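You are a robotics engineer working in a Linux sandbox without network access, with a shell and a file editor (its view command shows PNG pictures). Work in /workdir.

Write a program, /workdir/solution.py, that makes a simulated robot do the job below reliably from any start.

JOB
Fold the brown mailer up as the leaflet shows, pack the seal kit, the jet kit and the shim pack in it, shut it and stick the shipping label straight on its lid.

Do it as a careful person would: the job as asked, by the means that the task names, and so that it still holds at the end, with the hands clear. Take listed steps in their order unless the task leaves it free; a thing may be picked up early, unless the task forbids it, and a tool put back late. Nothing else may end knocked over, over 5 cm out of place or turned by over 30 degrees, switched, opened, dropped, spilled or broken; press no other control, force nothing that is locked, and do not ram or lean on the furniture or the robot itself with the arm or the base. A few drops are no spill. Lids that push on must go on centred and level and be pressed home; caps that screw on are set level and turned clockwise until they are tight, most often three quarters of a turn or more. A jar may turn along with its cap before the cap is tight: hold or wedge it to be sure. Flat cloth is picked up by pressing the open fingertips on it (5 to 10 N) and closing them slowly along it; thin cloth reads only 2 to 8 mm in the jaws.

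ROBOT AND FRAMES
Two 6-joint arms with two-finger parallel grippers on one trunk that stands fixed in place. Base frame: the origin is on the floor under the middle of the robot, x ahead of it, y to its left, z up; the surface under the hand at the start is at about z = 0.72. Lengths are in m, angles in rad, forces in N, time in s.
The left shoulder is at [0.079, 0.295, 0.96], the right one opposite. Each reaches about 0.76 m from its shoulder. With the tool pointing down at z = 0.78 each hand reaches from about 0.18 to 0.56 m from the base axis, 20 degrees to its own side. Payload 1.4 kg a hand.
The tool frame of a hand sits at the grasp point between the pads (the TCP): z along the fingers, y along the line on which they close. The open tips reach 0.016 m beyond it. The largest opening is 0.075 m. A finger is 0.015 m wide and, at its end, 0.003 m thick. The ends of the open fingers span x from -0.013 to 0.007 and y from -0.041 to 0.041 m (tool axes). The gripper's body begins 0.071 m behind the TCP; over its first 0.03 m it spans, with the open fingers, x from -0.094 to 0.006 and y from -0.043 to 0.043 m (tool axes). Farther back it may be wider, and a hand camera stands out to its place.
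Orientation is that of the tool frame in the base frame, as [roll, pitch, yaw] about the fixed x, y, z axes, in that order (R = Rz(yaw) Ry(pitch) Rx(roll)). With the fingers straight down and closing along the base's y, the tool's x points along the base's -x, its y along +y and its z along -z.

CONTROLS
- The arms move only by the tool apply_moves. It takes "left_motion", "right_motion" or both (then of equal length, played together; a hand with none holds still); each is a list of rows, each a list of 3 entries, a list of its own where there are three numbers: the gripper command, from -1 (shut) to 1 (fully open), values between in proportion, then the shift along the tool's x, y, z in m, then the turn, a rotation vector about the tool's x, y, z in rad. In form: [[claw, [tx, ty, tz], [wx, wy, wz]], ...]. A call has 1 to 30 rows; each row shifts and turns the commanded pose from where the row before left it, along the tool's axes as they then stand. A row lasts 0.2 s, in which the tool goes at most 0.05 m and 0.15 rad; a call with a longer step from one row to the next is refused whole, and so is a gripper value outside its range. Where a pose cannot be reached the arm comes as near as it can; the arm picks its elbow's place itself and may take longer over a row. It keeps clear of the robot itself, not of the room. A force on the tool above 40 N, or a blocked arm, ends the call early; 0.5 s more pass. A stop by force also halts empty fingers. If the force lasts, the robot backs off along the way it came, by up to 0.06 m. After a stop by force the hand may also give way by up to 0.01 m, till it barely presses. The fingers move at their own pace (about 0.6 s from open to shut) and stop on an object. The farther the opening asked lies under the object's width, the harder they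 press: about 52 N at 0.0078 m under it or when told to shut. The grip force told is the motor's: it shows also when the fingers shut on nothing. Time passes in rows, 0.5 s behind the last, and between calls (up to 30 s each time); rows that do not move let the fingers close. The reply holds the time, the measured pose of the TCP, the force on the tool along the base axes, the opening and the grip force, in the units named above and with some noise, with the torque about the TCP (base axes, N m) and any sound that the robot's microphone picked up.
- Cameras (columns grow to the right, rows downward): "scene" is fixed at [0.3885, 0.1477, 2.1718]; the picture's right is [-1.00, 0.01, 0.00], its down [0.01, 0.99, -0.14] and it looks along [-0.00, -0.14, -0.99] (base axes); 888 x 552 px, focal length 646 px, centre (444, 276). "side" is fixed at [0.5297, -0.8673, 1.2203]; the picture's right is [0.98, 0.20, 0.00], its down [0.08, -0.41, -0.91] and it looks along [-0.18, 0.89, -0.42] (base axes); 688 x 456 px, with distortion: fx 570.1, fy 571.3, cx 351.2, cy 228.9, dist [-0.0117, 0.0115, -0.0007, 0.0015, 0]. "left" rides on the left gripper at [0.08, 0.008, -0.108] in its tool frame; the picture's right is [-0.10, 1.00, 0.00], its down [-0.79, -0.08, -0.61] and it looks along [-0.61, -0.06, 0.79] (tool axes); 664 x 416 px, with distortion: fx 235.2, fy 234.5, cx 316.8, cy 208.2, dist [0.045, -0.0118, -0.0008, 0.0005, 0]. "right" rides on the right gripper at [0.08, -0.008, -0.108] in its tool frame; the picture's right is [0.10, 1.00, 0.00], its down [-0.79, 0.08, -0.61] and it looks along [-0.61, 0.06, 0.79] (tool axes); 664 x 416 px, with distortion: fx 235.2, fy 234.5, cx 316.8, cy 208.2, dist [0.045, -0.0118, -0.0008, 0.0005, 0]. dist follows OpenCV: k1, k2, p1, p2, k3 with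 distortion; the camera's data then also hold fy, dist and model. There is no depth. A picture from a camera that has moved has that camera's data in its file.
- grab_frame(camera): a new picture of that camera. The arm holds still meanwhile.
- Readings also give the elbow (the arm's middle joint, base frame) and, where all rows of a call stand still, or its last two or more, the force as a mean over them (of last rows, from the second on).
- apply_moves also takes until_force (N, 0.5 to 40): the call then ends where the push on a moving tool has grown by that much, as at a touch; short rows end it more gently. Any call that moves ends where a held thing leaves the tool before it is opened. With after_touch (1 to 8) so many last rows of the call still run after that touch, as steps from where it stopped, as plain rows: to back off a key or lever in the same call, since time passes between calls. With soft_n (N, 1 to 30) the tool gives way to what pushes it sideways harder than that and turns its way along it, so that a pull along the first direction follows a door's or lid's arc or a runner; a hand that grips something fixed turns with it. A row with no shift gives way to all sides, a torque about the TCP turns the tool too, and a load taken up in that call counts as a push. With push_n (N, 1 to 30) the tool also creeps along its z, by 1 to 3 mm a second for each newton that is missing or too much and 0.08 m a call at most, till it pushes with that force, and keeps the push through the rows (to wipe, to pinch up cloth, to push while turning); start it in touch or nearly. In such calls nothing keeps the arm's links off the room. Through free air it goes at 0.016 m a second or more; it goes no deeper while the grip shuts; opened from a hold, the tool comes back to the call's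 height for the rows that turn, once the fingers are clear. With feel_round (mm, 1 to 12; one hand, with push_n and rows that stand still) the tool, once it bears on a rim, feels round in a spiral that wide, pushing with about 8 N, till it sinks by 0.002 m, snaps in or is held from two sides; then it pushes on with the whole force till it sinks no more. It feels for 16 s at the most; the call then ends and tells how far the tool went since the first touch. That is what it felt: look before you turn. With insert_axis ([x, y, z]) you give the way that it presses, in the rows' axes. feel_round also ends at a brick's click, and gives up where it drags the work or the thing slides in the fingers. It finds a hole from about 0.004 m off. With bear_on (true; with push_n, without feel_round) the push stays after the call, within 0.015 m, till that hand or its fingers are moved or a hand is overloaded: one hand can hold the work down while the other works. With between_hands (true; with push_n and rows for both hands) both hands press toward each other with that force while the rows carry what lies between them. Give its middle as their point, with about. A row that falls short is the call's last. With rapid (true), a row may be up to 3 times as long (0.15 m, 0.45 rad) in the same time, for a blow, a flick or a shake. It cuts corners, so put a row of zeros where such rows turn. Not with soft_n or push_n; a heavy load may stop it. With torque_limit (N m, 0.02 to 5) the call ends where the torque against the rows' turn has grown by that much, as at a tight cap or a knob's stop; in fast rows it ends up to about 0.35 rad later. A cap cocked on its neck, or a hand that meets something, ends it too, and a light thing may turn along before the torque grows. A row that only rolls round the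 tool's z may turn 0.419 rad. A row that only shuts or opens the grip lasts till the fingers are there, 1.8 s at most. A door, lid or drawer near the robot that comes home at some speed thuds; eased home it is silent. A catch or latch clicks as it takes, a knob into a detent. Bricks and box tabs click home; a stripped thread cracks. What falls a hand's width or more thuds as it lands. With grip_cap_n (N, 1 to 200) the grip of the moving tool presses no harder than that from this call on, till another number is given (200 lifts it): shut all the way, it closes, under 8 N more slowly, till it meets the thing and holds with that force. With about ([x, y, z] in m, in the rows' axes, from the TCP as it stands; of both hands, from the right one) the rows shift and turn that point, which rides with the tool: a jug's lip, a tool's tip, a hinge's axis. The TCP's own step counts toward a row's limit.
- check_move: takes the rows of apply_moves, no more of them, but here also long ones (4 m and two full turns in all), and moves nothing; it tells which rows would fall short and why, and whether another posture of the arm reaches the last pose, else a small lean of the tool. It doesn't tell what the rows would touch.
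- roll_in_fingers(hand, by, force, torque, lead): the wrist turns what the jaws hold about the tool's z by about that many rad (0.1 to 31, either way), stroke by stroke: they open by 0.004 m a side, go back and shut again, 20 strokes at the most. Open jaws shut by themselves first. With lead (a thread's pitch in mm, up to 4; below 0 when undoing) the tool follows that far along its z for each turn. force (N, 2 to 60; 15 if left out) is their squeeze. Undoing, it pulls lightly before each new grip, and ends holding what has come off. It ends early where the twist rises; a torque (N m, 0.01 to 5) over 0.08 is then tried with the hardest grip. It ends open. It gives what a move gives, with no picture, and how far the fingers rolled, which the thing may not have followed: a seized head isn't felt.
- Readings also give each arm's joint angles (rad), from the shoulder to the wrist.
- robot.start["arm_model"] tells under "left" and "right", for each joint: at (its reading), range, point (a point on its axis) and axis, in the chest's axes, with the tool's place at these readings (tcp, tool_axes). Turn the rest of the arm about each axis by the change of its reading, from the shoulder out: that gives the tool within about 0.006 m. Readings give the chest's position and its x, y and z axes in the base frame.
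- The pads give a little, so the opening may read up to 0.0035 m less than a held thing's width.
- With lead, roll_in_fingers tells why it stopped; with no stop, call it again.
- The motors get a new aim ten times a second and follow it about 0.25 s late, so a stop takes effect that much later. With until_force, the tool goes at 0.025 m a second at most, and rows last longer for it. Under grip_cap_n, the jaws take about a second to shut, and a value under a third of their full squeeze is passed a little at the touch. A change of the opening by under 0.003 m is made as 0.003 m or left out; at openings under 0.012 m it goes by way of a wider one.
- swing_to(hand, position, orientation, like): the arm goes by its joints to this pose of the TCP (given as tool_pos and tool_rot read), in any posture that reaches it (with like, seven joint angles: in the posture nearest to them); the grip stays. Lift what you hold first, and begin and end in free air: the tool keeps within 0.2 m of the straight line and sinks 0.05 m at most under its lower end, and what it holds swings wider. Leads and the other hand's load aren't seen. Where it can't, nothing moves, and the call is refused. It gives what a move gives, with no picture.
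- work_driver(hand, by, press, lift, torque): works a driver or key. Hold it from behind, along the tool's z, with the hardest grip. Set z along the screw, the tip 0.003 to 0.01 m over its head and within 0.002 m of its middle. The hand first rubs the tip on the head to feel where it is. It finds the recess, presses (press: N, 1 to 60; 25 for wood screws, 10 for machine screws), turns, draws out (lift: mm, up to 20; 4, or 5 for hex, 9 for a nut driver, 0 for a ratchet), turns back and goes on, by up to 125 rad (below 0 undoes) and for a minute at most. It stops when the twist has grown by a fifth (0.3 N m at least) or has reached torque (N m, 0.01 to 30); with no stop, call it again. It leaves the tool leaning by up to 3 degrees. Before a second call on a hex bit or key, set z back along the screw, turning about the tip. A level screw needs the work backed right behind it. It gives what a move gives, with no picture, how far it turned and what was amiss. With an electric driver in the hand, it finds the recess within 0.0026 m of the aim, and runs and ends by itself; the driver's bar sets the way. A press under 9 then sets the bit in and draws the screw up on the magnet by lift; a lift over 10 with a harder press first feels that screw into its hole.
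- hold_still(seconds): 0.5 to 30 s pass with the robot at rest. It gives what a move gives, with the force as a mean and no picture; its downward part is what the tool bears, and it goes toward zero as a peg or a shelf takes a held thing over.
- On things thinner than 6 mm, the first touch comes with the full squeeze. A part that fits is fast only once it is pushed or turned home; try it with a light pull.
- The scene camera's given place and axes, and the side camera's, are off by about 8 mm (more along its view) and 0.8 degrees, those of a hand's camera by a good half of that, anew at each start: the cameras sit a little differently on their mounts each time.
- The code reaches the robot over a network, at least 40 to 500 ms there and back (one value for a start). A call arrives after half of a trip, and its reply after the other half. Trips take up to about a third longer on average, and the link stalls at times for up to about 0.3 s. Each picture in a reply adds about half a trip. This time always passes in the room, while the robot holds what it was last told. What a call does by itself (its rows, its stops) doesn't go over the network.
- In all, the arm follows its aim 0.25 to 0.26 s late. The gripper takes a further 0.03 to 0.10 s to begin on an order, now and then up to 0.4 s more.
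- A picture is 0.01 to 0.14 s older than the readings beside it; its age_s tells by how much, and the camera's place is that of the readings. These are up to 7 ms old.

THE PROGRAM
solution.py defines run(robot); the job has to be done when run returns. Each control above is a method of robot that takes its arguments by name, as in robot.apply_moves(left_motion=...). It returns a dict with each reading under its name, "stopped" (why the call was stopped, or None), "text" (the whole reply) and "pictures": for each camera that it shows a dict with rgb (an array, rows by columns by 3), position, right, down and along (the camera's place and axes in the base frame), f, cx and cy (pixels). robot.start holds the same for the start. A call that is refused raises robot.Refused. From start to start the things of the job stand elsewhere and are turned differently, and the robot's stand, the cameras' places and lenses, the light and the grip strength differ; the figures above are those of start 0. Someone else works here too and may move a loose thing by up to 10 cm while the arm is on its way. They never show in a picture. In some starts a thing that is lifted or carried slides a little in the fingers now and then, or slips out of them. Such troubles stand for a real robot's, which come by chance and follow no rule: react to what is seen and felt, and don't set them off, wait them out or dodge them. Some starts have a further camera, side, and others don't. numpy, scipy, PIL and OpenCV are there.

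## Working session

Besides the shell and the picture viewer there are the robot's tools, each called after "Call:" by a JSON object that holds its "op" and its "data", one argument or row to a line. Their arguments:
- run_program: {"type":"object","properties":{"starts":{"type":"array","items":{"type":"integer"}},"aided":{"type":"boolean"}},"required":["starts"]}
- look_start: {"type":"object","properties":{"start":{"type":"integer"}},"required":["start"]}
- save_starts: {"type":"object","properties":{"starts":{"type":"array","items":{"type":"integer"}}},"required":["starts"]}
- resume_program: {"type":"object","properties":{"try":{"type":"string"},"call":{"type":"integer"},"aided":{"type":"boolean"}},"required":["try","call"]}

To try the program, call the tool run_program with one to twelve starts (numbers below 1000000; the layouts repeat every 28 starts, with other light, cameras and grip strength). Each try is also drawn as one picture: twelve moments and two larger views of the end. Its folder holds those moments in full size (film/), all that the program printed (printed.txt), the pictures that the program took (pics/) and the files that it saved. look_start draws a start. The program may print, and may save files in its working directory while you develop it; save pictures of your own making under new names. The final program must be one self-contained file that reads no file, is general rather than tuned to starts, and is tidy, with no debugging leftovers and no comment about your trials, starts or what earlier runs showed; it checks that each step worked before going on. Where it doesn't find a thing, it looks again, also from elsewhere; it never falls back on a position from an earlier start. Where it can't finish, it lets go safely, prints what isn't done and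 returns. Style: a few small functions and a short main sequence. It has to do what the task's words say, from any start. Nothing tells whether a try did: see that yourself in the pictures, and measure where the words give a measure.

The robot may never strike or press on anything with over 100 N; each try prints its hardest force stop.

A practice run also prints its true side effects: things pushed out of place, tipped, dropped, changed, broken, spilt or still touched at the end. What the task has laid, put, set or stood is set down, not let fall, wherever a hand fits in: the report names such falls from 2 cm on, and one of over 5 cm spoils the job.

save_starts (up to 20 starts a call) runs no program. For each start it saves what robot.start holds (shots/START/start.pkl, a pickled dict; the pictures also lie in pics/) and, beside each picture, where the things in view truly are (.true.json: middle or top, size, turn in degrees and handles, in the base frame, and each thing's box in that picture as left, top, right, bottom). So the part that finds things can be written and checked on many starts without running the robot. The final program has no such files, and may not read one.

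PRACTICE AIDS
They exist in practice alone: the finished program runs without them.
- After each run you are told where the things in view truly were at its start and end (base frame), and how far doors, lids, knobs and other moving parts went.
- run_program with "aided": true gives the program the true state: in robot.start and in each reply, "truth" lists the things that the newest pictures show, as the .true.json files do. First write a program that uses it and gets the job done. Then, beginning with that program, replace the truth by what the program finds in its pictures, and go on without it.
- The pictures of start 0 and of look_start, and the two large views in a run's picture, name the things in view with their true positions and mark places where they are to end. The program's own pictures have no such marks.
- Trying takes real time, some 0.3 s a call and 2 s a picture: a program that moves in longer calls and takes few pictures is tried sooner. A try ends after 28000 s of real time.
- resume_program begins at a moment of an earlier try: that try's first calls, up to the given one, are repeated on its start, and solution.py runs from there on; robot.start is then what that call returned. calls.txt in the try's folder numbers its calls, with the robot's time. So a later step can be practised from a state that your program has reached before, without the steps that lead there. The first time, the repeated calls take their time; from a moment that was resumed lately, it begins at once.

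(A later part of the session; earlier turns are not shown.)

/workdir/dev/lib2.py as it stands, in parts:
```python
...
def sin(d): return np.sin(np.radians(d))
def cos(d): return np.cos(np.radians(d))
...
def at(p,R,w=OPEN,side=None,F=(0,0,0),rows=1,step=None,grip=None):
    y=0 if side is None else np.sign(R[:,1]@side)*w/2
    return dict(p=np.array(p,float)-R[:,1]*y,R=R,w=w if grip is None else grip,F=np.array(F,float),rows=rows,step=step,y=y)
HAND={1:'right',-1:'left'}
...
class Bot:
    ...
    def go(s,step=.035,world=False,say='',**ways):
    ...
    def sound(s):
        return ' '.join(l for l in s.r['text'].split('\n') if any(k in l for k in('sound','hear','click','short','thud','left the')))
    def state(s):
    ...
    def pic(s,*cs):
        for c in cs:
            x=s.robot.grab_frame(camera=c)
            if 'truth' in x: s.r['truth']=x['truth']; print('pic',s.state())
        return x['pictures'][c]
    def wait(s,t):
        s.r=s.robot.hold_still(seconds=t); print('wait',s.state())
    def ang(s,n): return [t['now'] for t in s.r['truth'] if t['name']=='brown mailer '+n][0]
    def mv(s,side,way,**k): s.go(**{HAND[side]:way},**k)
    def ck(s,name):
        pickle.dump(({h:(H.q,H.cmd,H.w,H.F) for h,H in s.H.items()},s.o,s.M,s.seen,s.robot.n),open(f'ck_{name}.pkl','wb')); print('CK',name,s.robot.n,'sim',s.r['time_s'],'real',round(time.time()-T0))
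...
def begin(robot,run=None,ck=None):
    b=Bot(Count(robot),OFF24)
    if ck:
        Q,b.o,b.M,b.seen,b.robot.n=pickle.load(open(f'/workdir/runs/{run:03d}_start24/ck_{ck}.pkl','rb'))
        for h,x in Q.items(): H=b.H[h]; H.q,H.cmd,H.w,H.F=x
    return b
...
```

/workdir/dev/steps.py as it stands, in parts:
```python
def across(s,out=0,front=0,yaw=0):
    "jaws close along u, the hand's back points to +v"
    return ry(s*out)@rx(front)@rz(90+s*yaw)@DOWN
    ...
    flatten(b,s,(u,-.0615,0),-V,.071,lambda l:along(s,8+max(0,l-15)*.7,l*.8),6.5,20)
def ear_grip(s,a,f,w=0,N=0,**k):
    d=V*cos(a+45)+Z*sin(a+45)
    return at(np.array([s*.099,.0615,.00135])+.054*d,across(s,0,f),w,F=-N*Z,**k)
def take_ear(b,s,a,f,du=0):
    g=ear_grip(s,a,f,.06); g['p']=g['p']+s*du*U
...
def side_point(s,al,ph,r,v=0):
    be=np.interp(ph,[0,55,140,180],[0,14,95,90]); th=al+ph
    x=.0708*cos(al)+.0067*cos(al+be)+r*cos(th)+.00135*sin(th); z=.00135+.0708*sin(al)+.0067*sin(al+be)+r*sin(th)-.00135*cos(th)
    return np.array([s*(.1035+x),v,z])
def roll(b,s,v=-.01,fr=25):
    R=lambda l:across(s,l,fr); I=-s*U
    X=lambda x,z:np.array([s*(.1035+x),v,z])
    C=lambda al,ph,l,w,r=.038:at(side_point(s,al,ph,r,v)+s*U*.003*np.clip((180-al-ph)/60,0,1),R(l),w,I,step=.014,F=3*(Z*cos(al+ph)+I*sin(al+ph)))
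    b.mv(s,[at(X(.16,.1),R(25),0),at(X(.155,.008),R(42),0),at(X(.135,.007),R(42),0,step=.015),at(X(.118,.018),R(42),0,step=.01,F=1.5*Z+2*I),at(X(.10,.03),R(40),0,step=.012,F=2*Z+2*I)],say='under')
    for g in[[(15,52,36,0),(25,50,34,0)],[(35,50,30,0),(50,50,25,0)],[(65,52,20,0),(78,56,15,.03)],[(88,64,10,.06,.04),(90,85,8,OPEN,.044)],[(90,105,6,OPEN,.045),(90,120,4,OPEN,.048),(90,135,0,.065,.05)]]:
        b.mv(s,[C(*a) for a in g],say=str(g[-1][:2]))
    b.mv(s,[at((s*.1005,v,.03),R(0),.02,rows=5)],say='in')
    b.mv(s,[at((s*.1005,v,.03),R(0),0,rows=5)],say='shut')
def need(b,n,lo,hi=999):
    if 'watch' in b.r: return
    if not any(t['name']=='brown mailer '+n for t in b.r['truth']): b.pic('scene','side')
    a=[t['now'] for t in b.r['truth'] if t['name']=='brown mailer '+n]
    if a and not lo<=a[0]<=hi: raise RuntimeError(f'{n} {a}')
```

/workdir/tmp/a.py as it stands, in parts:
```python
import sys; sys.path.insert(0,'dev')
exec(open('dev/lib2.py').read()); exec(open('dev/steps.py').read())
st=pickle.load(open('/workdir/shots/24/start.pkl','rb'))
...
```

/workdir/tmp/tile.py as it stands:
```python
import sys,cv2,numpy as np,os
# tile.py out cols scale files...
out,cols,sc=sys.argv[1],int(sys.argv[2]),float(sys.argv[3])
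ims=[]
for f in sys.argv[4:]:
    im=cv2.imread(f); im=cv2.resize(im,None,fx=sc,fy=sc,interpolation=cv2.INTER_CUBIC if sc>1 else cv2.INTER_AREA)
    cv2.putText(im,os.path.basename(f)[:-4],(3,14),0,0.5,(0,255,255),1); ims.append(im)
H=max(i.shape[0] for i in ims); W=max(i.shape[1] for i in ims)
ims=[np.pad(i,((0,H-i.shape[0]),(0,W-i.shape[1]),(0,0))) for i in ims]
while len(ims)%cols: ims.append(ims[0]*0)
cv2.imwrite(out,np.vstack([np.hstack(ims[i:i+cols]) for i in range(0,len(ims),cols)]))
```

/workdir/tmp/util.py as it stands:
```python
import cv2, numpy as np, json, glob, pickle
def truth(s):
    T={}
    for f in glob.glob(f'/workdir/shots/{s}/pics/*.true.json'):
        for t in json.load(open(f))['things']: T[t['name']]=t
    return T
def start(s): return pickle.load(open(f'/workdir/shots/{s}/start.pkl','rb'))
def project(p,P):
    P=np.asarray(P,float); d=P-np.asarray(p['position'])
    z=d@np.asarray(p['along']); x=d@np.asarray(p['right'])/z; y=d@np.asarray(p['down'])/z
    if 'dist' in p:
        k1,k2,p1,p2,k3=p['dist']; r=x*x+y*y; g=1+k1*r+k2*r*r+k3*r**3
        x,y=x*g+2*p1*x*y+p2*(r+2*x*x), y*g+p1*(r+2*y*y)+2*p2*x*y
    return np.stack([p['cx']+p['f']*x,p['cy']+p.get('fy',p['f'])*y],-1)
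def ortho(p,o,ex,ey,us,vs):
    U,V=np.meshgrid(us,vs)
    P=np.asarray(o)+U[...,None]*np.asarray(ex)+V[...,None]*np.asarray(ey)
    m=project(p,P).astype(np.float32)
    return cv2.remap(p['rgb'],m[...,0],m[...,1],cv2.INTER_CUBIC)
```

View /workdir/runs/034_start24/film.png

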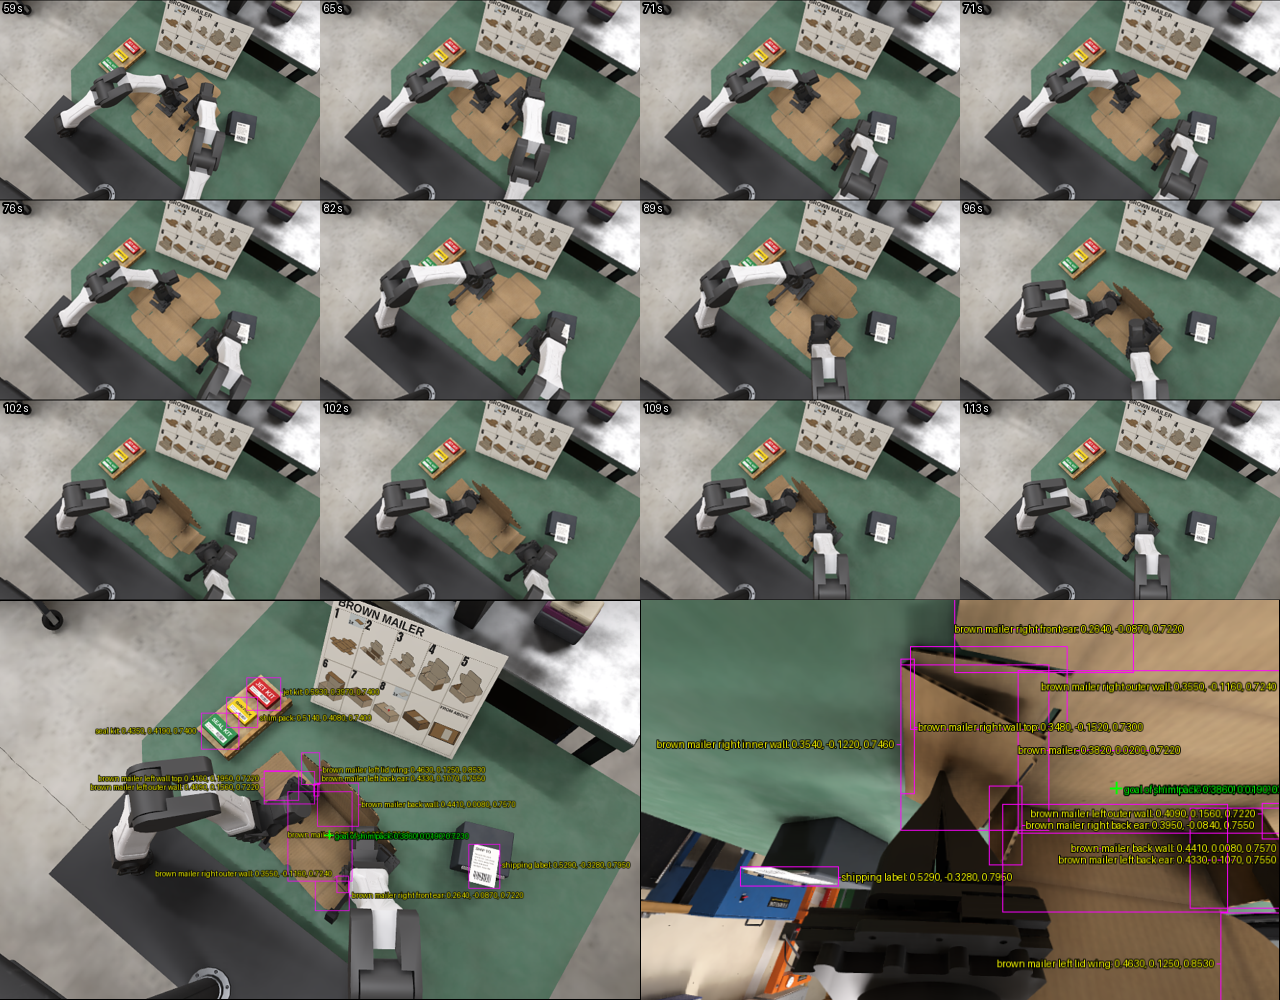

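```bash
cd /workdir; python3 tmp/tile.py tmp/a.png 2 1.0 runs/034_start24/pics/084_side.png runs/034_start24/pics/104_side.png; cat tmp/pnp.py | head -30
```

```text
import sys; sys.path.insert(0,'/workdir/tmp')
from util import *; from kin import *
from scipy.optimize import least_squares
from scipy.ndimage import map_coordinates
np.set_printoptions(linewidth=200,suppress=True,precision=4)
half=[(0.0105,-.1325),(.100,-.1325),(.100,-.130),(.134,-.130),(.158,-.116),(.158,-.067),(.1555,-.0645),(.1555,-.0625),(.1743,-.0625),(.1743,-.0595),(.2505,-.056),(.2505,-.0455),(.2535,-.043),(.2535,-.022),(.2505,-.0195)]
half=half+[(u,-v) for u,v in half[::-1] if v>-.1301 and not(u==.1)]+[(.100,.130),(.0925,.1345),(.110,.1405),(.125,.150),(.141,.167),(.154,.187),(.154,.223),(.0925,.2435),(.0915,.2511),(.0873,.2511),(.0873,.298),(.085,.307),(.079,.3135),(.069,.316)]
OUT=np.array(half+[(-u,v) for u,v in half[::-1]])
def samples(poly,step=.004):
    P=[];N=[];I=[]
    for i,(a,b) in enumerate(zip(poly[:-1],poly[1:])):
        L=np.linalg.norm(b-a)
        if L<.008: continue
        t=(b-a)/L
        for s in np.arange(.003,L-.002,step): P.append(a+t*s);N.append([t[1],-t[0]]);I.append(i)
    return np.array(P),np.array(N),np.array(I)
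SP,SN,SI=samples(OUT)
def feat(rgb):
    f=rgb.astype(np.float32); return f[...,0]-f[...,1], f
def cam(p,x):
    q=dict(p); R=rotv(x[3:]); q['position']=np.array(p['position'])+x[:3]
    for k in('right','down','along'): q[k]=R@np.array(p[k])
    return q
def edges(p,P,N,reach):
    a=project(p,P); b=project(p,P+N*.001); T=project(p,P+np.cross(N,[0,0,1])*.001)-a
    n=np.stack([T[:,1],-T[:,0]],1); n/=np.linalg.norm(n,axis=1)[:,None]; n*=np.sign(((b-a)*n).sum(1))[:,None]
    s=np.arange(-reach-4,reach+4.01,.5); X=a[:,None]+n[:,None]*s[None,:,None]
    rgb=p['rgb'].astype(np.float32)
    c=np.stack([map_coordinates(rgb[...,k],[X[...,1]-.5,X[...,0]-.5],order=1,cval=0) for k in range(3)],-1)
    rg=np.log((c[...,0]+4)/(c[...,1]+4))
```

View /workdir/tmp/a.png

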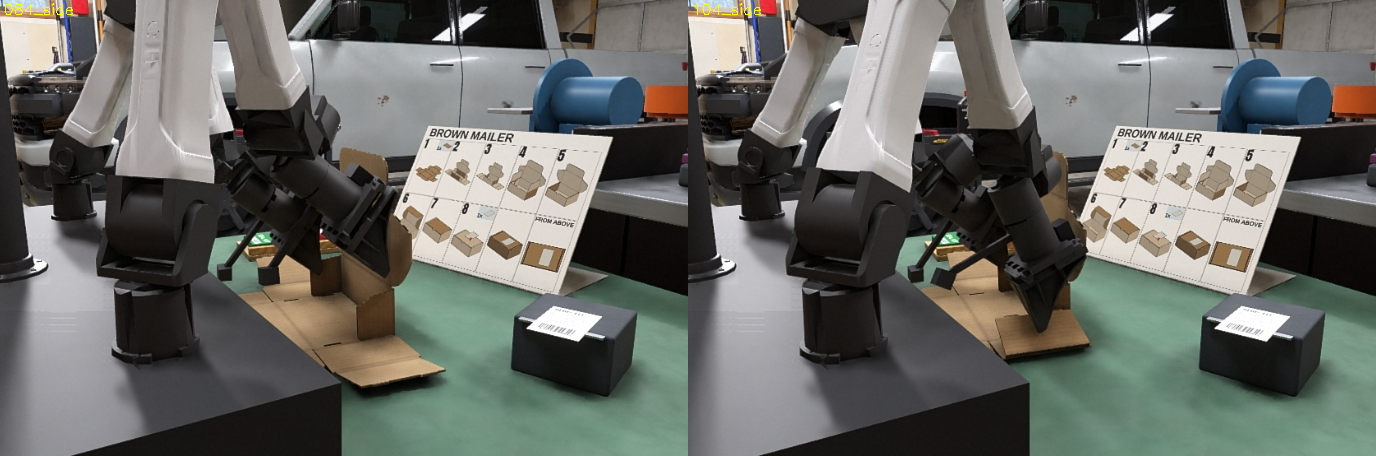

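```bash
cd /workdir
python3 - <<'E'
s=open('dev/steps.py').read()
i=s.index('def roll('); j=s.index('def need(')
s=s[:i]+'''def roll(b,s,H,v=-.02):
    R=lambda l,f=36:across(s,l,f); I=-s*U; me,other=HAND[s],HAND[-s]
    X=lambda x,z:np.array([s*(.1035+x),v,z])
    C=lambda al,ph,l,w,r=.038:at(side_point(s,al,ph,r,v)+s*U*.003*np.clip((180-al-ph)/60,0,1),R(l,min(36,14+al*.45)),w,I,step=.014,F=3*(Z*cos(al+ph)+I*sin(al+ph)))
    b.go(**{me:[at(X(.16,.1),R(25,25),0),at(X(.155,.008),R(42,10),0)],other:[H(85,0)]},say='down')
    b.go(**{me:[at(X(.135,.007),R(42,10),0,step=.015),at(X(.118,.018),R(42,10),0,step=.01,F=1.5*Z+2*I),at(X(.10,.03),R(40,12),0,step=.012,F=2*Z+2*I)],other:[H(85,0),H(85,2)]},say='under')
    for a,f,g in[(85,3,[(15,45,36,0),(25,42,34,0),(35,42,30,0),(50,42,25,0)]),(85,3,[(65,44,20,0),(78,48,15,.03)]),(86,3,[(88,58,10,.06,.04),(90,80,8,OPEN,.044)]),(88,1,[(90,105,6,OPEN,.045)]),(89,0,[(90,120,4,OPEN,.048),(90,135,0,.065,.05)])]:
        b.go(**{me:[C(*x) for x in g],other:[H(a,f)]},say=str(g[-1][:2])); b.pic('side')
    b.mv(s,[at((s*.1005,v,.03),R(0),.02,rows=5)],say='in'); b.ck('g')
    b.mv(s,[at((s*.1005,v,.03),R(0),0,rows=7)],say='shut',grip_cap_n=10); b.pic('side')
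    b.mv(s,[at((s*.1005,v,.02),R(0),0,F=-22*Z,rows=7)],say='down')
'''+s[j:]
s=s.replace('''def ear_grip(s,a,f,w=0,N=0,**k):''','''def ear_grip(s,a,f,w=0,N=0,P=0,**k):''').replace("w,F=-N*Z,**k)\ndef take_ear","w,F=-N*Z-s*P*U,**k)\ndef take_ear")
open('dev/steps.py','w').write(s)
E
dev/mk <<'E'
def run(robot):
    b=begin(robot,34,'e')
    roll(b,1,lambda a,p:ear_grip(-1,a,4+a-46+4,N=4,P=p,rows=3)); b.pic('right','side'); b.ck('f')
E
```

```text
(90, 105) slab (33, 1, 7) of 3
(90, 135) slab (29, 0, 7) of 3
in slab (32, 0, 7) of 5
down slab (-16, 6, 7) of 7
mock time 27 calls 10
```

```bash
cd /workdir; python3 - <<'E'
s=open('dev/steps.py').read()
s=s.replace('''    b.mv(s,[at((s*.1005,v,.03),R(0),.02,rows=5)],say='in'); b.ck('g')
    b.mv(s,[at((s*.1005,v,.03),R(0),0,rows=7)],say='shut',grip_cap_n=10); b.pic('side')
    b.mv(s,[at((s*.1005,v,.02),R(0),0,F=-22*Z,rows=7)],say='down')''','''    b.mv(s,[at((s*.1005,v,.035),R(0,27),.02,rows=5)],say='in'); b.ck('g')
    b.mv(s,[at((s*.1005,v,.035),R(0,25),0,rows=7)],say='shut',grip_cap_n=10); b.pic('side')
    b.mv(s,[at((s*.1005,v,.028),R(0,22),0,F=-20*Z+5*V,rows=7)],say='down')''')
open('dev/steps.py','w').write(s)
E
dev/mk <<'E'
def run(robot):
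    b=begin(robot,34,'e')
    roll(b,1,lambda a,p:ear_grip(-1,a,4+a-46+4,N=4,P=p,rows=3)); b.pic('right','side'); b.ck('f')
E
```

```text
(90, 105) slab (33, 1, 7) of 3
(90, 135) slab (29, 0, 7) of 3
in slab (34, 0, 7) of 5
mock time 27 calls 10
```

Call:
{"op": "resume_program", "data": {
  "try": "034_start24",
  "call": 65,
  "aided": true
}}

```text
start 24: the program ran to its end; ended at 119 s after 28 calls; force stops 0; side effects: post box left back ear is still touched; post box right side is still touched; post box right inner is still touched; post box right dust is still touched; picture: runs/035_start24/film.png
truly, at the start (base frame, m): brown mailer middle [0.377, -0.019, 0.721], turned -99.0 degrees; seal kit middle [0.435, 0.419, 0.74], turned -98.0 degrees; brown mailer inside top [0.381, -0.02, 0.723], turned -99.0 degrees; jet kit middle [0.593, 0.397, 0.74], turned -98.0 degrees; shim pack middle [0.514, 0.408, 0.74], turned -98.0 degrees; shipping label middle [0.529, -0.328, 0.795], turned -68.0 degrees; label feeder middle [0.564, -0.314, 0.757], turned -68.0 degrees; brown mailer right inner wall middle [0.344, -0.233, 0.721], turned to 0.0 degrees (shut 90.0, open 0.0); brown mailer right wall top middle [0.35, -0.195, 0.721], turned to 0.0 degrees (shut 90.0, open 0.0); brown mailer right outer wall middle [0.356, -0.157, 0.721], turned to 0.0 degrees (shut 90.0, open 0.0); brown mailer right back ear middle [0.452, -0.16, 0.721], turned to 0.0 degrees (shut 90.0, open 0.0); brown mailer right lid wing middle [0.55, -0.166, 0.721], turned to 0.0 degrees (shut 90.0, open 0.0); brown mailer right front ear middle [0.263, -0.131, 0.721], turned to -0.0 degrees (shut 90.0, open 0.0); parts order board middle [0.512, 0.398,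 0.734], turned 172.0 degrees; brown mailer left inner wall middle [0.41, 0.194, 0.721], turned to 0.0 degrees (shut 90.0, open 0.0)
truly, at the end (base frame, m): brown mailer middle [0.376, -0.006, 0.721], turned -103.0 degrees; seal kit middle [0.435, 0.419, 0.74], turned -98.0 degrees; brown mailer inside top [0.38, -0.006, 0.723], turned -103.0 degrees; jet kit middle [0.593, 0.397, 0.74], turned -98.0 degrees; shim pack middle [0.514, 0.408, 0.74], turned -98.0 degrees; shipping label middle [0.529, -0.328, 0.795], turned -68.0 degrees; brown mailer right inner wall middle [0.354, -0.1, 0.76], turned to 111.4 degrees (shut 90.0, open 0.0); brown mailer right outer wall middle [0.353, -0.106, 0.757], turned to 90.0 degrees (shut 90.0, open 0.0); brown mailer right wall top middle [0.354, -0.103, 0.794], turned to 68.6 degrees (shut 90.0, open 0.0); brown mailer left back ear middle [0.43, 0.082, 0.755], turned to 94.7 degrees (shut 90.0, open 0.0); brown mailer right back ear middle [0.386, -0.11, 0.755], turned to 89.6 degrees (shut 90.0, open 0.0); brown mailer left outer wall middle [0.406, 0.13, 0.722], turned to 0.4 degrees (shut 90.0, open 0.0); brown mailer left wall top middle [0.415, 0.168, 0.722], turned to 2.0 degrees (shut 90.0, open 0.0); brown mailer left lid wing middle [0.466, 0.096, 0.852], turned to 0.0 degrees (shut 90.0, open 0.0); brown mailer back wall middle [0.435, -0.019, 0.757], turned to 91.2 degrees (shut 90.0, open 0.0); brown mailer right front ear middle [0.254, -0.109, 0.722], turned to 0.0 degrees (shut 90.0, open 0.0)
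truly, parts that move: brown mailer right inner wall turns from 90 (shut) to 0 (open) degrees: 0 at the start, 0 to 111.4 on the way, 111.4 at the end; brown mailer right wall top turns from 90 (shut) to 0 (open) degrees: 0 at the start, -0.3 to 79.5 on the way, 68.6 at the end; brown mailer right outer wall turns from 90 (shut) to 0 (open) degrees: 0 at the start, 0 to 90.4 on the way, 90 at the end; brown mailer right back ear turns from 90 (shut) to 0 (open) degrees: 0 at the start, 0 to 92.9 on the way, 89.6 at the end; brown mailer right lid wing turns from 90 (shut) to 0 (open) degrees: 0 at the start, -2.6 to 0.1 on the way, -2.5 at the end; brown mailer right front ear turns from 90 (shut) to 0 (open) degrees: -0 at the start, -0 to -0 on the way, 0 at the end; brown mailer left inner wall turns from 90 (shut) to 0 (open) degrees: 0 at the start, 0 to 30.8 on the way, 30.5 at the end; brown mailer left back ear turns from 90 (shut) to 0 (open) degrees: 67.6 at the start, 67.5 to 98.6 on the way, 94.7 at the end
down r 259,-20,8 e 0,-0,0 F -3,-4,2 w0 l -98,26,44 e 1,-1,1 F -1,-3,6 w2 M1,2,1/-2/0 B=89
under r 199,-19,36 e -4,1,6 F 3,2,-2 w0 l -103,29,44 e -4,2,2 F -3,-1,5 w2 M-9,3,1/-3/0 riw=34 lbe=95 rwt=12 row=8
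(50, 42) r 147,-19,105 e -9,1,5 F 1,2,-0 w0 l -98,28,45 e 1,2,2 F -5,-1,4 w2 M-6,-2,2/-5/0 riw=24 lbe=96 rwt=7 row=56
pic M-6,-2,2/-5/0
(78, 48) r 109,-23,106 e -5,-3,1 F 1,-1,1 w30 l -97,28,45 e 2,1,2 F -3,-0,3 w2 M-8,-5,2/-7/0 riw=23 lbe=98 row=85
pic M-8,-5,2/-7/0
(90, 80) r 99,-24,80 e 5,-4,-2 F 5,-3,3 w75 l -96,27,45 e 3,1,2 F -2,2,4 w2 M-9,-7,1/-9/0 rwt=48 riw=38 row=90
pic M-9,-7,1/-9/0
(90, 105) r 97,-23,60 e 5,-3,-1 F -1,0,3 w75 l -98,26,43 e 1,1,3 F -2,0,5 w2 M-9,-7,1/-9/0 rwt=80 row=84 B=91
pic M-9,-7,1/-9/0
(90, 135) r 95,-18,41 e 2,2,3 F -1,0,3 w65 l -99,25,42 e -0,1,2 F 2,2,9 w2 M-9,-7,2/-9/0 row=87 rwt=63 riw=81
pic M-9,-7,2/-9/0
in r 95,-16,40 e -5,4,5 F -0,-2,-3 w20 M-5,-7,2/-8/0 riw=96 row=89 rwt=71 lbe=96 rlw=-2
CK g 86 sim 112.9 real 162
shut r 98,-12,39 e -2,8,4 F 1,-1,1 w10 M-4,-3,2/-6/0 riw=111 rwt=69
pic M-4,-3,2/-6/0
down r 101,-11,27 e 1,9,-1 F -0,-6,16 w11 M-4,-3,1/-6/0 lbe=95
pic M-4,-3,1/-6/0
pic M-4,-3,1/-6/0
CK f 93 sim 118.1 real 194
```

```bash
cd /workdir; ls runs/035_start24/pics; python3 tmp/tile.py tmp/a.png 2 1.0 $(ls runs/035_start24/pics/*_side.png | sed -n '3p;5p;7p') runs/035_start24/pics/*right.png
```

```text
085_side.json
085_side.png
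093_side.json
093_side.png
096_side.json
096_side.png
100_side.json
100_side.png
103_side.json
103_side.png
106_side.json
106_side.png
112_side.json
112_side.png
115_right.json
115_right.png
116_side.json
116_side.png
```

View /workdir/tmp/a.png

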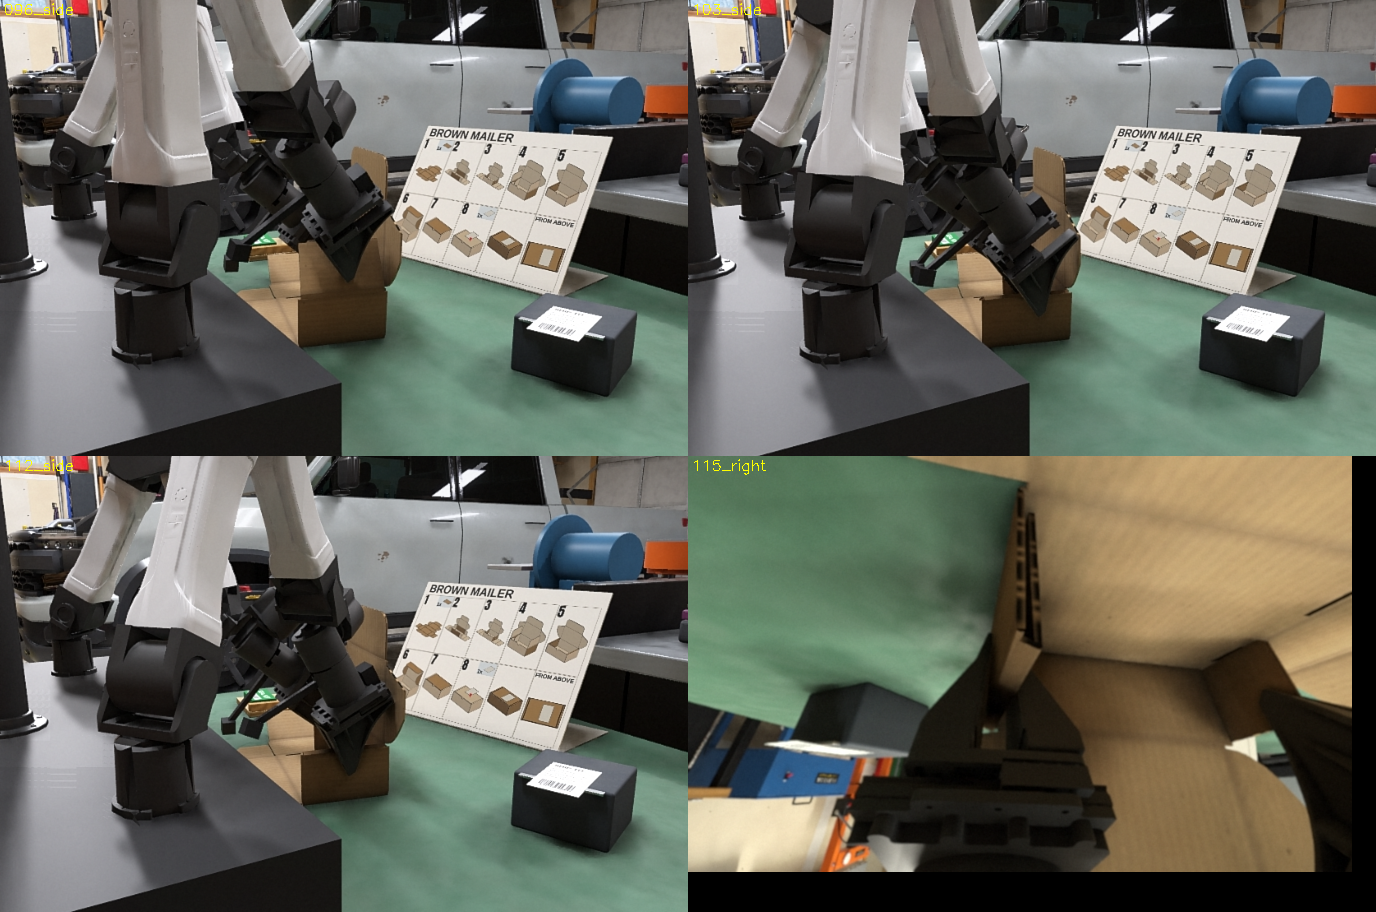

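```bash
cd /workdir
dev/mk <<'E'
def run(robot):
    b=begin(robot,35,'f'); s=1; v=-.012; R=lambda f:across(1,0,f)
    print([k for k in robot.start if not k.startswith(('left','right'))])
    b.mv(s,[at((s*.1005,v,.035),R(25),0,rows=4)],say='unload')
    b.mv(s,[at((s*.1005,v,.035),R(25),.04,rows=5)],say='open'); b.pic('right')
    if 'watch' not in b.r and b.ang('right outer wall')+b.ang('right wall top')+b.ang('right inner wall')>266 and b.ang('right outer wall')>87:
        print('latched?'); b.mv(s,[at((s*.1005,v,.035),R(25),OPEN,rows=5),at((s*.1005,v-.02,.11),R(35),OPEN)],say='up'); b.wait(2); b.pic('right','side'); return
    b.mv(s,[at((s*.1005,v,.035),R(25),0,rows=7)],say='shut',grip_cap_n=200); print(b.r['text'][-300:])
    b.mv(s,[at((s*.1005,v,.035),R(25),.04,rows=5)],say='open'); b.pic('right')
    b.mv(s,[at((s*.1005,v,.045),R(25),.04,rows=2),at((s*.1005,v,.045),R(25),0,rows=7)],say='shut',grip_cap_n=17)
    b.mv(s,[at((s*.1005,v,.035),R(20),0,F=-30*Z+8*V,rows=7)],say='down'); b.pic('right')
    b.mv(s,[at((s*.1005,v,.035),R(25),0,rows=4),at((s*.1005,v,.035),R(25),.04,rows=5)],say='open'); b.pic('right')
E
```

```text
mock time 19 calls 7
```

Call:
{"op": "resume_program", "data": {
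  "try": "035_start24",
  "call": 93,
  "aided": true
}}

```text
start 24: the program ran to its end; ended at 138 s after 18 calls; force stops 0; side effects: post box left back ear is still touched; post box right inner is still touched; picture: runs/036_start24/film.png
truly, at the start (base frame, m): brown mailer middle [0.377, -0.019, 0.721], turned -99.0 degrees; seal kit middle [0.435, 0.419, 0.74], turned -98.0 degrees; brown mailer inside top [0.381, -0.02, 0.723], turned -99.0 degrees; jet kit middle [0.593, 0.397, 0.74], turned -98.0 degrees; shim pack middle [0.514, 0.408, 0.74], turned -98.0 degrees; shipping label middle [0.529, -0.328, 0.795], turned -68.0 degrees; label feeder middle [0.564, -0.314, 0.757], turned -68.0 degrees; brown mailer right inner wall middle [0.344, -0.233, 0.721], turned to 0.0 degrees (shut 90.0, open 0.0); brown mailer right wall top middle [0.35, -0.195, 0.721], turned to 0.0 degrees (shut 90.0, open 0.0); brown mailer right outer wall middle [0.356, -0.157, 0.721], turned to 0.0 degrees (shut 90.0, open 0.0); brown mailer right back ear middle [0.452, -0.16, 0.721], turned to 0.0 degrees (shut 90.0, open 0.0); brown mailer right lid wing middle [0.55, -0.166, 0.721], turned to 0.0 degrees (shut 90.0, open 0.0); brown mailer right front ear middle [0.263, -0.131, 0.721], turned to -0.0 degrees (shut 90.0, open 0.0); parts order board middle [0.512, 0.398, 0.734], turned 172.0 degrees; brown mailer left inner wall middle [0.41, 0.194, 0.721], turned to 0.0 degrees (shut 90.0, open 0.0)
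truly, at the end (base frame, m): brown mailer middle [0.382, -0.009, 0.721], turned -99.0 degrees; seal kit middle [0.435, 0.419, 0.74], turned -98.0 degrees; brown mailer inside top [0.386, -0.01, 0.723], turned -99.0 degrees; jet kit middle [0.593, 0.397, 0.74], turned -98.0 degrees; shim pack middle [0.514, 0.408, 0.74], turned -98.0 degrees; shipping label middle [0.529, -0.328, 0.795], turned -68.0 degrees; brown mailer right inner wall middle [0.369, -0.09, 0.767], turned to 93.6 degrees (shut 90.0, open 0.0); brown mailer right wall top middle [0.366, -0.111, 0.795], turned to 56.2 degrees (shut 90.0, open 0.0); brown mailer right outer wall middle [0.366, -0.113, 0.757], turned to 87.8 degrees (shut 90.0, open 0.0); brown mailer left back ear middle [0.43, 0.084, 0.755], turned to 91.4 degrees (shut 90.0, open 0.0); brown mailer right back ear middle [0.399, -0.113, 0.755], turned to 89.5 degrees (shut 90.0, open 0.0); brown mailer left outer wall middle [0.403, 0.128, 0.722], turned to 0.4 degrees (shut 90.0, open 0.0); brown mailer left wall top middle [0.409, 0.166, 0.722], turned to 2.0 degrees (shut 90.0, open 0.0); brown mailer left lid wing middle [0.46, 0.099, 0.853], turned to 0.0 degrees (shut 90.0, open 0.0); brown mailer right lid wing middle [0.424, -0.136, 0.853], turned to -1.4 degrees (shut 90.0, open 0.0); brown mailer right front ear middle [0.268, -0.121, 0.722], turned to 0.0 degrees (shut 90.0, open 0.0)
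truly, parts that move: brown mailer right inner wall turns from 90 (shut) to 0 (open) degrees: 0 at the start, 0 to 117.2 on the way, 93.6 at the end; brown mailer right wall top turns from 90 (shut) to 0 (open) degrees: 0 at the start, -0.3 to 79.5 on the way, 56.2 at the end; brown mailer right outer wall turns from 90 (shut) to 0 (open) degrees: 0 at the start, 0 to 90.4 on the way, 87.8 at the end; brown mailer right back ear turns from 90 (shut) to 0 (open) degrees: 0 at the start, 0 to 90.8 on the way, 89.5 at the end; brown mailer right lid wing turns from 90 (shut) to 0 (open) degrees: 0 at the start, -4.3 to 0.1 on the way, -1.4 at the end; brown mailer right front ear turns from 90 (shut) to 0 (open) degrees: -0 at the start, -0 to -0 on the way, 0 at the end; brown mailer left inner wall turns from 90 (shut) to 0 (open) degrees: 0 at the start, 0 to 30.5 on the way, 30.5 at the end; brown mailer left back ear turns from 90 (shut) to 0 (open) degrees: 91 at the start, 91 to 98.6 on the way, 91.4 at the end
['stopped', 'text', 'time_s', 'chest position', 'chest axes', 'taken', 'truth', 'pictures', 'arm_model']
unload r 99,-10,30 e -2,2,-5 F -4,3,-1 w10 M-4,-3,2/-6/0 rlw=-4
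open r 98,-10,30 e -2,2,-5 F -2,1,-2 w40 M-3,-1,2/-5/0 riw=96 rwt=62
pic M-3,-1,2/-5/0
shut r 100,-10,31 e -1,2,-4 F -1,2,1 w9 M-3,-0,2/-4/0 riw=115 rwt=65 lbe=93 rlw=-1
t_gripper_force: 50.8
right_joint angles: [0.651, 0.45, 0.0, 2.213, 0.117, 1.833, 0.702]
right_elbow: [0.1671, -0.218, 1.198]
right joints allow a turn about the tool's z of: [1.396, -2.793]
chest position: [-0.0001, 0.0, 0.9601]
chest axes: [[1.0, 0.0, 0.0001], [0.0, 1.0, 0.0], [-0.0001, 0.0, 1.0]]
open r 97,-9,35 e -3,3,0 F -2,1,-1 w40 M-2,1,1/-3/0 riw=96 rwt=59
pic M-2,1,1/-3/0
shut r 101,-8,46 e 0,4,1 F 0,0,0 w9 M-2,1,2/-3/0 rwt=63 riw=117
down r 106,-7,38 e 6,5,3 F 1,-11,30 w9 M-1,3,1/-2/0 lbe=91
pic M-1,3,1/-2/0
open r 98,-9,42 e -3,3,7 F 1,-0,2 w40 M-1,3,1/-2/0 riw=94 rwt=56 row=88
pic M-1,3,1/-2/0
```

```bash
cd /workdir
python3 - <<'E'
s=open('dev/lib2.py').read()
s=s.replace("""if any(k in l for k in('sound','hear','click','short','thud','left the')))""","""if l and not l.startswith(('left_','right_','time_s','chest','left joints','right joints')))[:300]""")
open('dev/lib2.py','w').write(s)
s=open('dev/steps.py').read()
i=s.index('def roll('); j=s.index('def need(')
s=s[:i]+'''def roll(b,s,H,v=-.02):
    R=lambda l,f=36:across(s,l,f); I=-s*U; me,other=HAND[s],HAND[-s]
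    X=lambda x,z:np.array([s*(.1035+x),v,z])
    def C(al,ph,l,w,r=.038,n=3,t=0,f=36,**k):
        th=al+ph
        return at(side_point(s,al,ph,r,v)+s*U*.003*np.clip((180-th)/60,0,1),R(l,min(f,14+al*.45)),w,I,step=.014,F=n*(Z*cos(th)+I*sin(th))+t*(Z*sin(th)-I*cos(th)),**k)
    b.go(**{me:[at(X(.16,.1),R(25,25),0),at(X(.155,.008),R(42,10),0)],other:[H(85,0)]},say='down')
    b.go(**{me:[at(X(.135,.007),R(42,10),0,step=.015),at(X(.118,.018),R(42,10),0,step=.01,F=1.5*Z+2*I),at(X(.10,.03),R(40,12),0,step=.012,F=2*Z+2*I)],other:[H(85,0),H(85,2)]},say='under')
    for a,f,g in[(85,3,[(15,45,36,0),(25,42,34,0),(35,42,30,0),(50,42,25,0,.034),(65,40,20,0,.03),(78,42,15,.03,.026)]),(86,4,[(88,55,10,.05,.026,4),(90,75,8,.06,.028,5,1)]),(88,4,[(90,95,6,.065,.034,5,3),(90,115,4,.065,.042,5,4)]),(89,0,[(90,130,2,.06,.048,4,4,33),(90,145,0,.05,.053,4,4,31)]),(89,0,[(90,160,0,.035,.058,3,4,30),(90,172,0,.02,.06,1,4,30)])]:
        b.go(**{me:[C(*x) for x in g],other:[H(a,f)]},say=str(g[-1][:2]))
    b.ck('g')
    b.mv(s,[at((s*.1005,v,.012),R(0,30),0,F=-3*Z,rows=7)],say='shut',grip_cap_n=15); b.pic('right')
'''+s[j:]
open('dev/steps.py','w').write(s)
E
dev/mk <<'E'
def run(robot):
    b=begin(robot,34,'e'); s=1; R=lambda f:across(1,0,f)
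    roll(b,1,lambda a,p:ear_grip(-1,a,4+a-46+4,N=4,P=p,rows=3))
    v=-.012
    b.mv(s,[at((s*.1005,v,.012),R(30),.03,rows=5)],say='open'); b.pic('right')
    b.mv(s,[at((s*.1005,v,.012),R(30),0,rows=7)],say='shut',grip_cap_n=200); b.pic('right')
    b.mv(s,[at((s*.1005,v,.012),R(30),.014,rows=3),at((s*.1005,.015,.03),R(43),.014),at((s*.1005,.015,.012),R(43),.014,step=.005)],say='palm'); b.pic('right','side'); b.ck('h')
    b.mv(s,[at((s*.1005,.015,.012),R(43),.014,F=-14*Z+6*V,rows=3)],say='palm'); b.pic('right')
    b.mv(s,[at((s*.1005,.015,.012),R(43),.04,rows=5)],say='open'); b.pic('right')
E
```

```text
(90, 115) slab (26, 2, 7) of 3
(90, 145) slab (30, 0, 7) of 3
(90, 172) slab (33, 0, 7) of 3
mock time 32 calls 13
```

Call:
{"op": "resume_program", "data": {
  "try": "034_start24",
  "call": 65,
  "aided": true
}}

```text
start 24: the program ran to its end; ended at 124 s after 33 calls; force stops 0; side effects: post box left back ear is still touched; post box right roll is still touched; picture: runs/037_start24/film.png
truly, at the start (base frame, m): brown mailer middle [0.377, -0.019, 0.721], turned -99.0 degrees; seal kit middle [0.435, 0.419, 0.74], turned -98.0 degrees; brown mailer inside top [0.381, -0.02, 0.723], turned -99.0 degrees; jet kit middle [0.593, 0.397, 0.74], turned -98.0 degrees; shim pack middle [0.514, 0.408, 0.74], turned -98.0 degrees; shipping label middle [0.529, -0.328, 0.795], turned -68.0 degrees; label feeder middle [0.564, -0.314, 0.757], turned -68.0 degrees; brown mailer right inner wall middle [0.344, -0.233, 0.721], turned to 0.0 degrees (shut 90.0, open 0.0); brown mailer right wall top middle [0.35, -0.195, 0.721], turned to 0.0 degrees (shut 90.0, open 0.0); brown mailer right outer wall middle [0.356, -0.157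, 0.721], turned to 0.0 degrees (shut 90.0, open 0.0); brown mailer right back ear middle [0.452, -0.16, 0.721], turned to 0.0 degrees (shut 90.0, open 0.0); brown mailer right lid wing middle [0.55, -0.166, 0.721], turned to 0.0 degrees (shut 90.0, open 0.0); brown mailer right front ear middle [0.263, -0.131, 0.721], turned to -0.0 degrees (shut 90.0, open 0.0); parts order board middle [0.512, 0.398, 0.734], turned 172.0 degrees; brown mailer left inner wall middle [0.41, 0.194, 0.721], turned to 0.0 degrees (shut 90.0, open 0.0)
truly, at the end (base frame, m): brown mailer middle [0.38, -0.01, 0.721], turned -100.0 degrees; seal kit middle [0.435, 0.419, 0.74], turned -98.0 degrees; brown mailer inside top [0.384, -0.011, 0.723], turned -100.0 degrees; jet kit middle [0.593, 0.397, 0.74], turned -98.0 degrees; shim pack middle [0.514, 0.408, 0.74], turned -98.0 degrees; shipping label middle [0.529, -0.328, 0.795], turned -68.0 degrees; brown mailer right back ear middle [0.396, -0.115, 0.755], turned to 89.6 degrees (shut 90.0, open 0.0); brown mailer right inner wall middle [0.364, -0.105, 0.76], turned to 109.3 degrees (shut 90.0, open 0.0); brown mailer right outer wall middle [0.362, -0.112, 0.757], turned to 89.9 degrees (shut 90.0, open 0.0); brown mailer left back ear middle [0.429, 0.082, 0.755], turned to 91.7 degrees (shut 90.0, open 0.0); brown mailer right wall top middle [0.363, -0.109, 0.794], turned to 69.4 degrees (shut 90.0, open 0.0); brown mailer left outer wall middle [0.403, 0.127, 0.722], turned to 0.1 degrees (shut 90.0, open 0.0); brown mailer left lid wing middle [0.458, 0.097, 0.853], turned to 0.0 degrees (shut 90.0, open 0.0); brown mailer left wall top middle [0.41, 0.165, 0.722], turned to 2.0 degrees (shut 90.0, open 0.0); brown mailer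 back wall middle [0.44, -0.021, 0.757], turned to 91.1 degrees (shut 90.0, open 0.0); brown mailer right lid wing middle [0.418, -0.137, 0.853], turned to -0.2 degrees (shut 90.0, open 0.0)
truly, parts that move: brown mailer right inner wall turns from 90 (shut) to 0 (open) degrees: 0 at the start, 0 to 110.4 on the way, 109.3 at the end; brown mailer right wall top turns from 90 (shut) to 0 (open) degrees: 0 at the start, -0.3 to 97.4 on the way, 69.4 at the end; brown mailer right outer wall turns from 90 (shut) to 0 (open) degrees: 0 at the start, 0 to 90.4 on the way, 89.9 at the end; brown mailer right back ear turns from 90 (shut) to 0 (open) degrees: 0 at the start, 0 to 90.9 on the way, 89.6 at the end; brown mailer right lid wing turns from 90 (shut) to 0 (open) degrees: 0 at the start, -0.2 to 0.1 on the way, -0.2 at the end; brown mailer right front ear turns from 90 (shut) to 0 (open) degrees: -0 at the start, -0 to -0 on the way, 0 at the end; brown mailer left inner wall turns from 90 (shut) to 0 (open) degrees: 0 at the start, 0 to 30.5 on the way, 30.5 at the end; brown mailer left back ear turns from 90 (shut) to 0 (open) degrees: 91 at the start, 91 to 98.8 on the way, 91.7 at the end
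down r 259,-20,8 e 0,-0,0 F -3,-4,2 w0 l -98,26,44 e 1,-1,1 F -1,-3,6 w2 M1,2,1/-2/0 B=89
under r 199,-18,36 e -4,2,6 F 3,2,-2 w0 l -103,29,45 e -4,2,2 F -4,0,4 w2 M-10,3,1/-3/0 riw=34 lbe=95 rwt=12 row=8
(78, 42) r 116,-20,101 e -8,-0,5 F 4,-2,0 w30 l -98,28,45 e 1,1,2 F -4,-1,4 w2 M-9,-4,2/-7/0 riw=23 lbe=97 rwt=6 row=82
(90, 75) r 104,-24,80 e 0,-4,-2 F 4,-2,3 w60 l -94,27,45 e 5,1,2 F -2,0,6 w2 M-7,-8,1/-9/0 rwt=44 lbe=99 riw=36 row=90
(90, 115) r 87,-27,53 e -4,-7,-3 F 1,-0,3 w65 l -91,25,43 e 8,0,2 F -1,1,5 w2 M-5,-11,1/-10/0 rwt=78 riw=44 row=85 B=91
(90, 145) r 99,-30,22 e 9,-10,-7 F 3,-1,1 w50 l -94,24,43 e 5,0,3 F 2,1,8 w2 M-3,-10,2/-10/0 row=89 riw=61 lbe=97 rwt=97
(90, 172) r 95,-25,20 e -2,-5,7 F 2,-3,14 w23 l -96,24,43 e 3,0,2 F 0,0,6 w2 M-3,-8,1/-8/0 riw=88 rwt=80
CK g 79 sim 109.9 real 59
shut r 95,-25,20 e -6,-5,8 F 2,-3,8 w22 M-3,-8,1/-8/0
pic M-3,-8,1/-8/0
open r 95,-13,14 e -5,-1,2 F 0,-1,1 w30 M0,-4,2/-6/0 riw=81 lbe=94 rwt=82
pic M0,-4,2/-6/0
shut r 101,-8,14 e 1,4,2 F -0,1,-0 w9 M-1,-1,2/-4/0 riw=110 rwt=70
pic M-1,-1,2/-4/0
palm r 101,16,21 e 1,1,9 F 3,-3,10 w14 M-1,-0,1/-3/0
pic M-1,-0,1/-3/0
pic M-1,-0,1/-3/0
CK h 92 sim 120.3 real 114
palm r 103,16,19 e 3,1,7 F 2,-7,20 w14 M-2,-1,1/-3/0
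pic M-2,-1,1/-3/0
open r 94,21,23 e -7,6,11 F 2,-2,5 w40 M-0,1,1/-3/0 lbe=92
pic M-0,1,1/-3/0
```

```bash
cd /workdir; ls runs/037_start24/pics; python3 tmp/tile.py tmp/a.png 2 1.0 $(ls runs/037_start24/pics/*_right.png | sed -n '1p;2p;5p;6p')
```

```text
086_side.json
086_side.png
105_right.json
105_right.png
109_right.json
109_right.png
112_right.json
112_right.png
116_right.json
116_right.png
117_side.json
117_side.png
120_right.json
120_right.png
123_right.json
123_right.png
```

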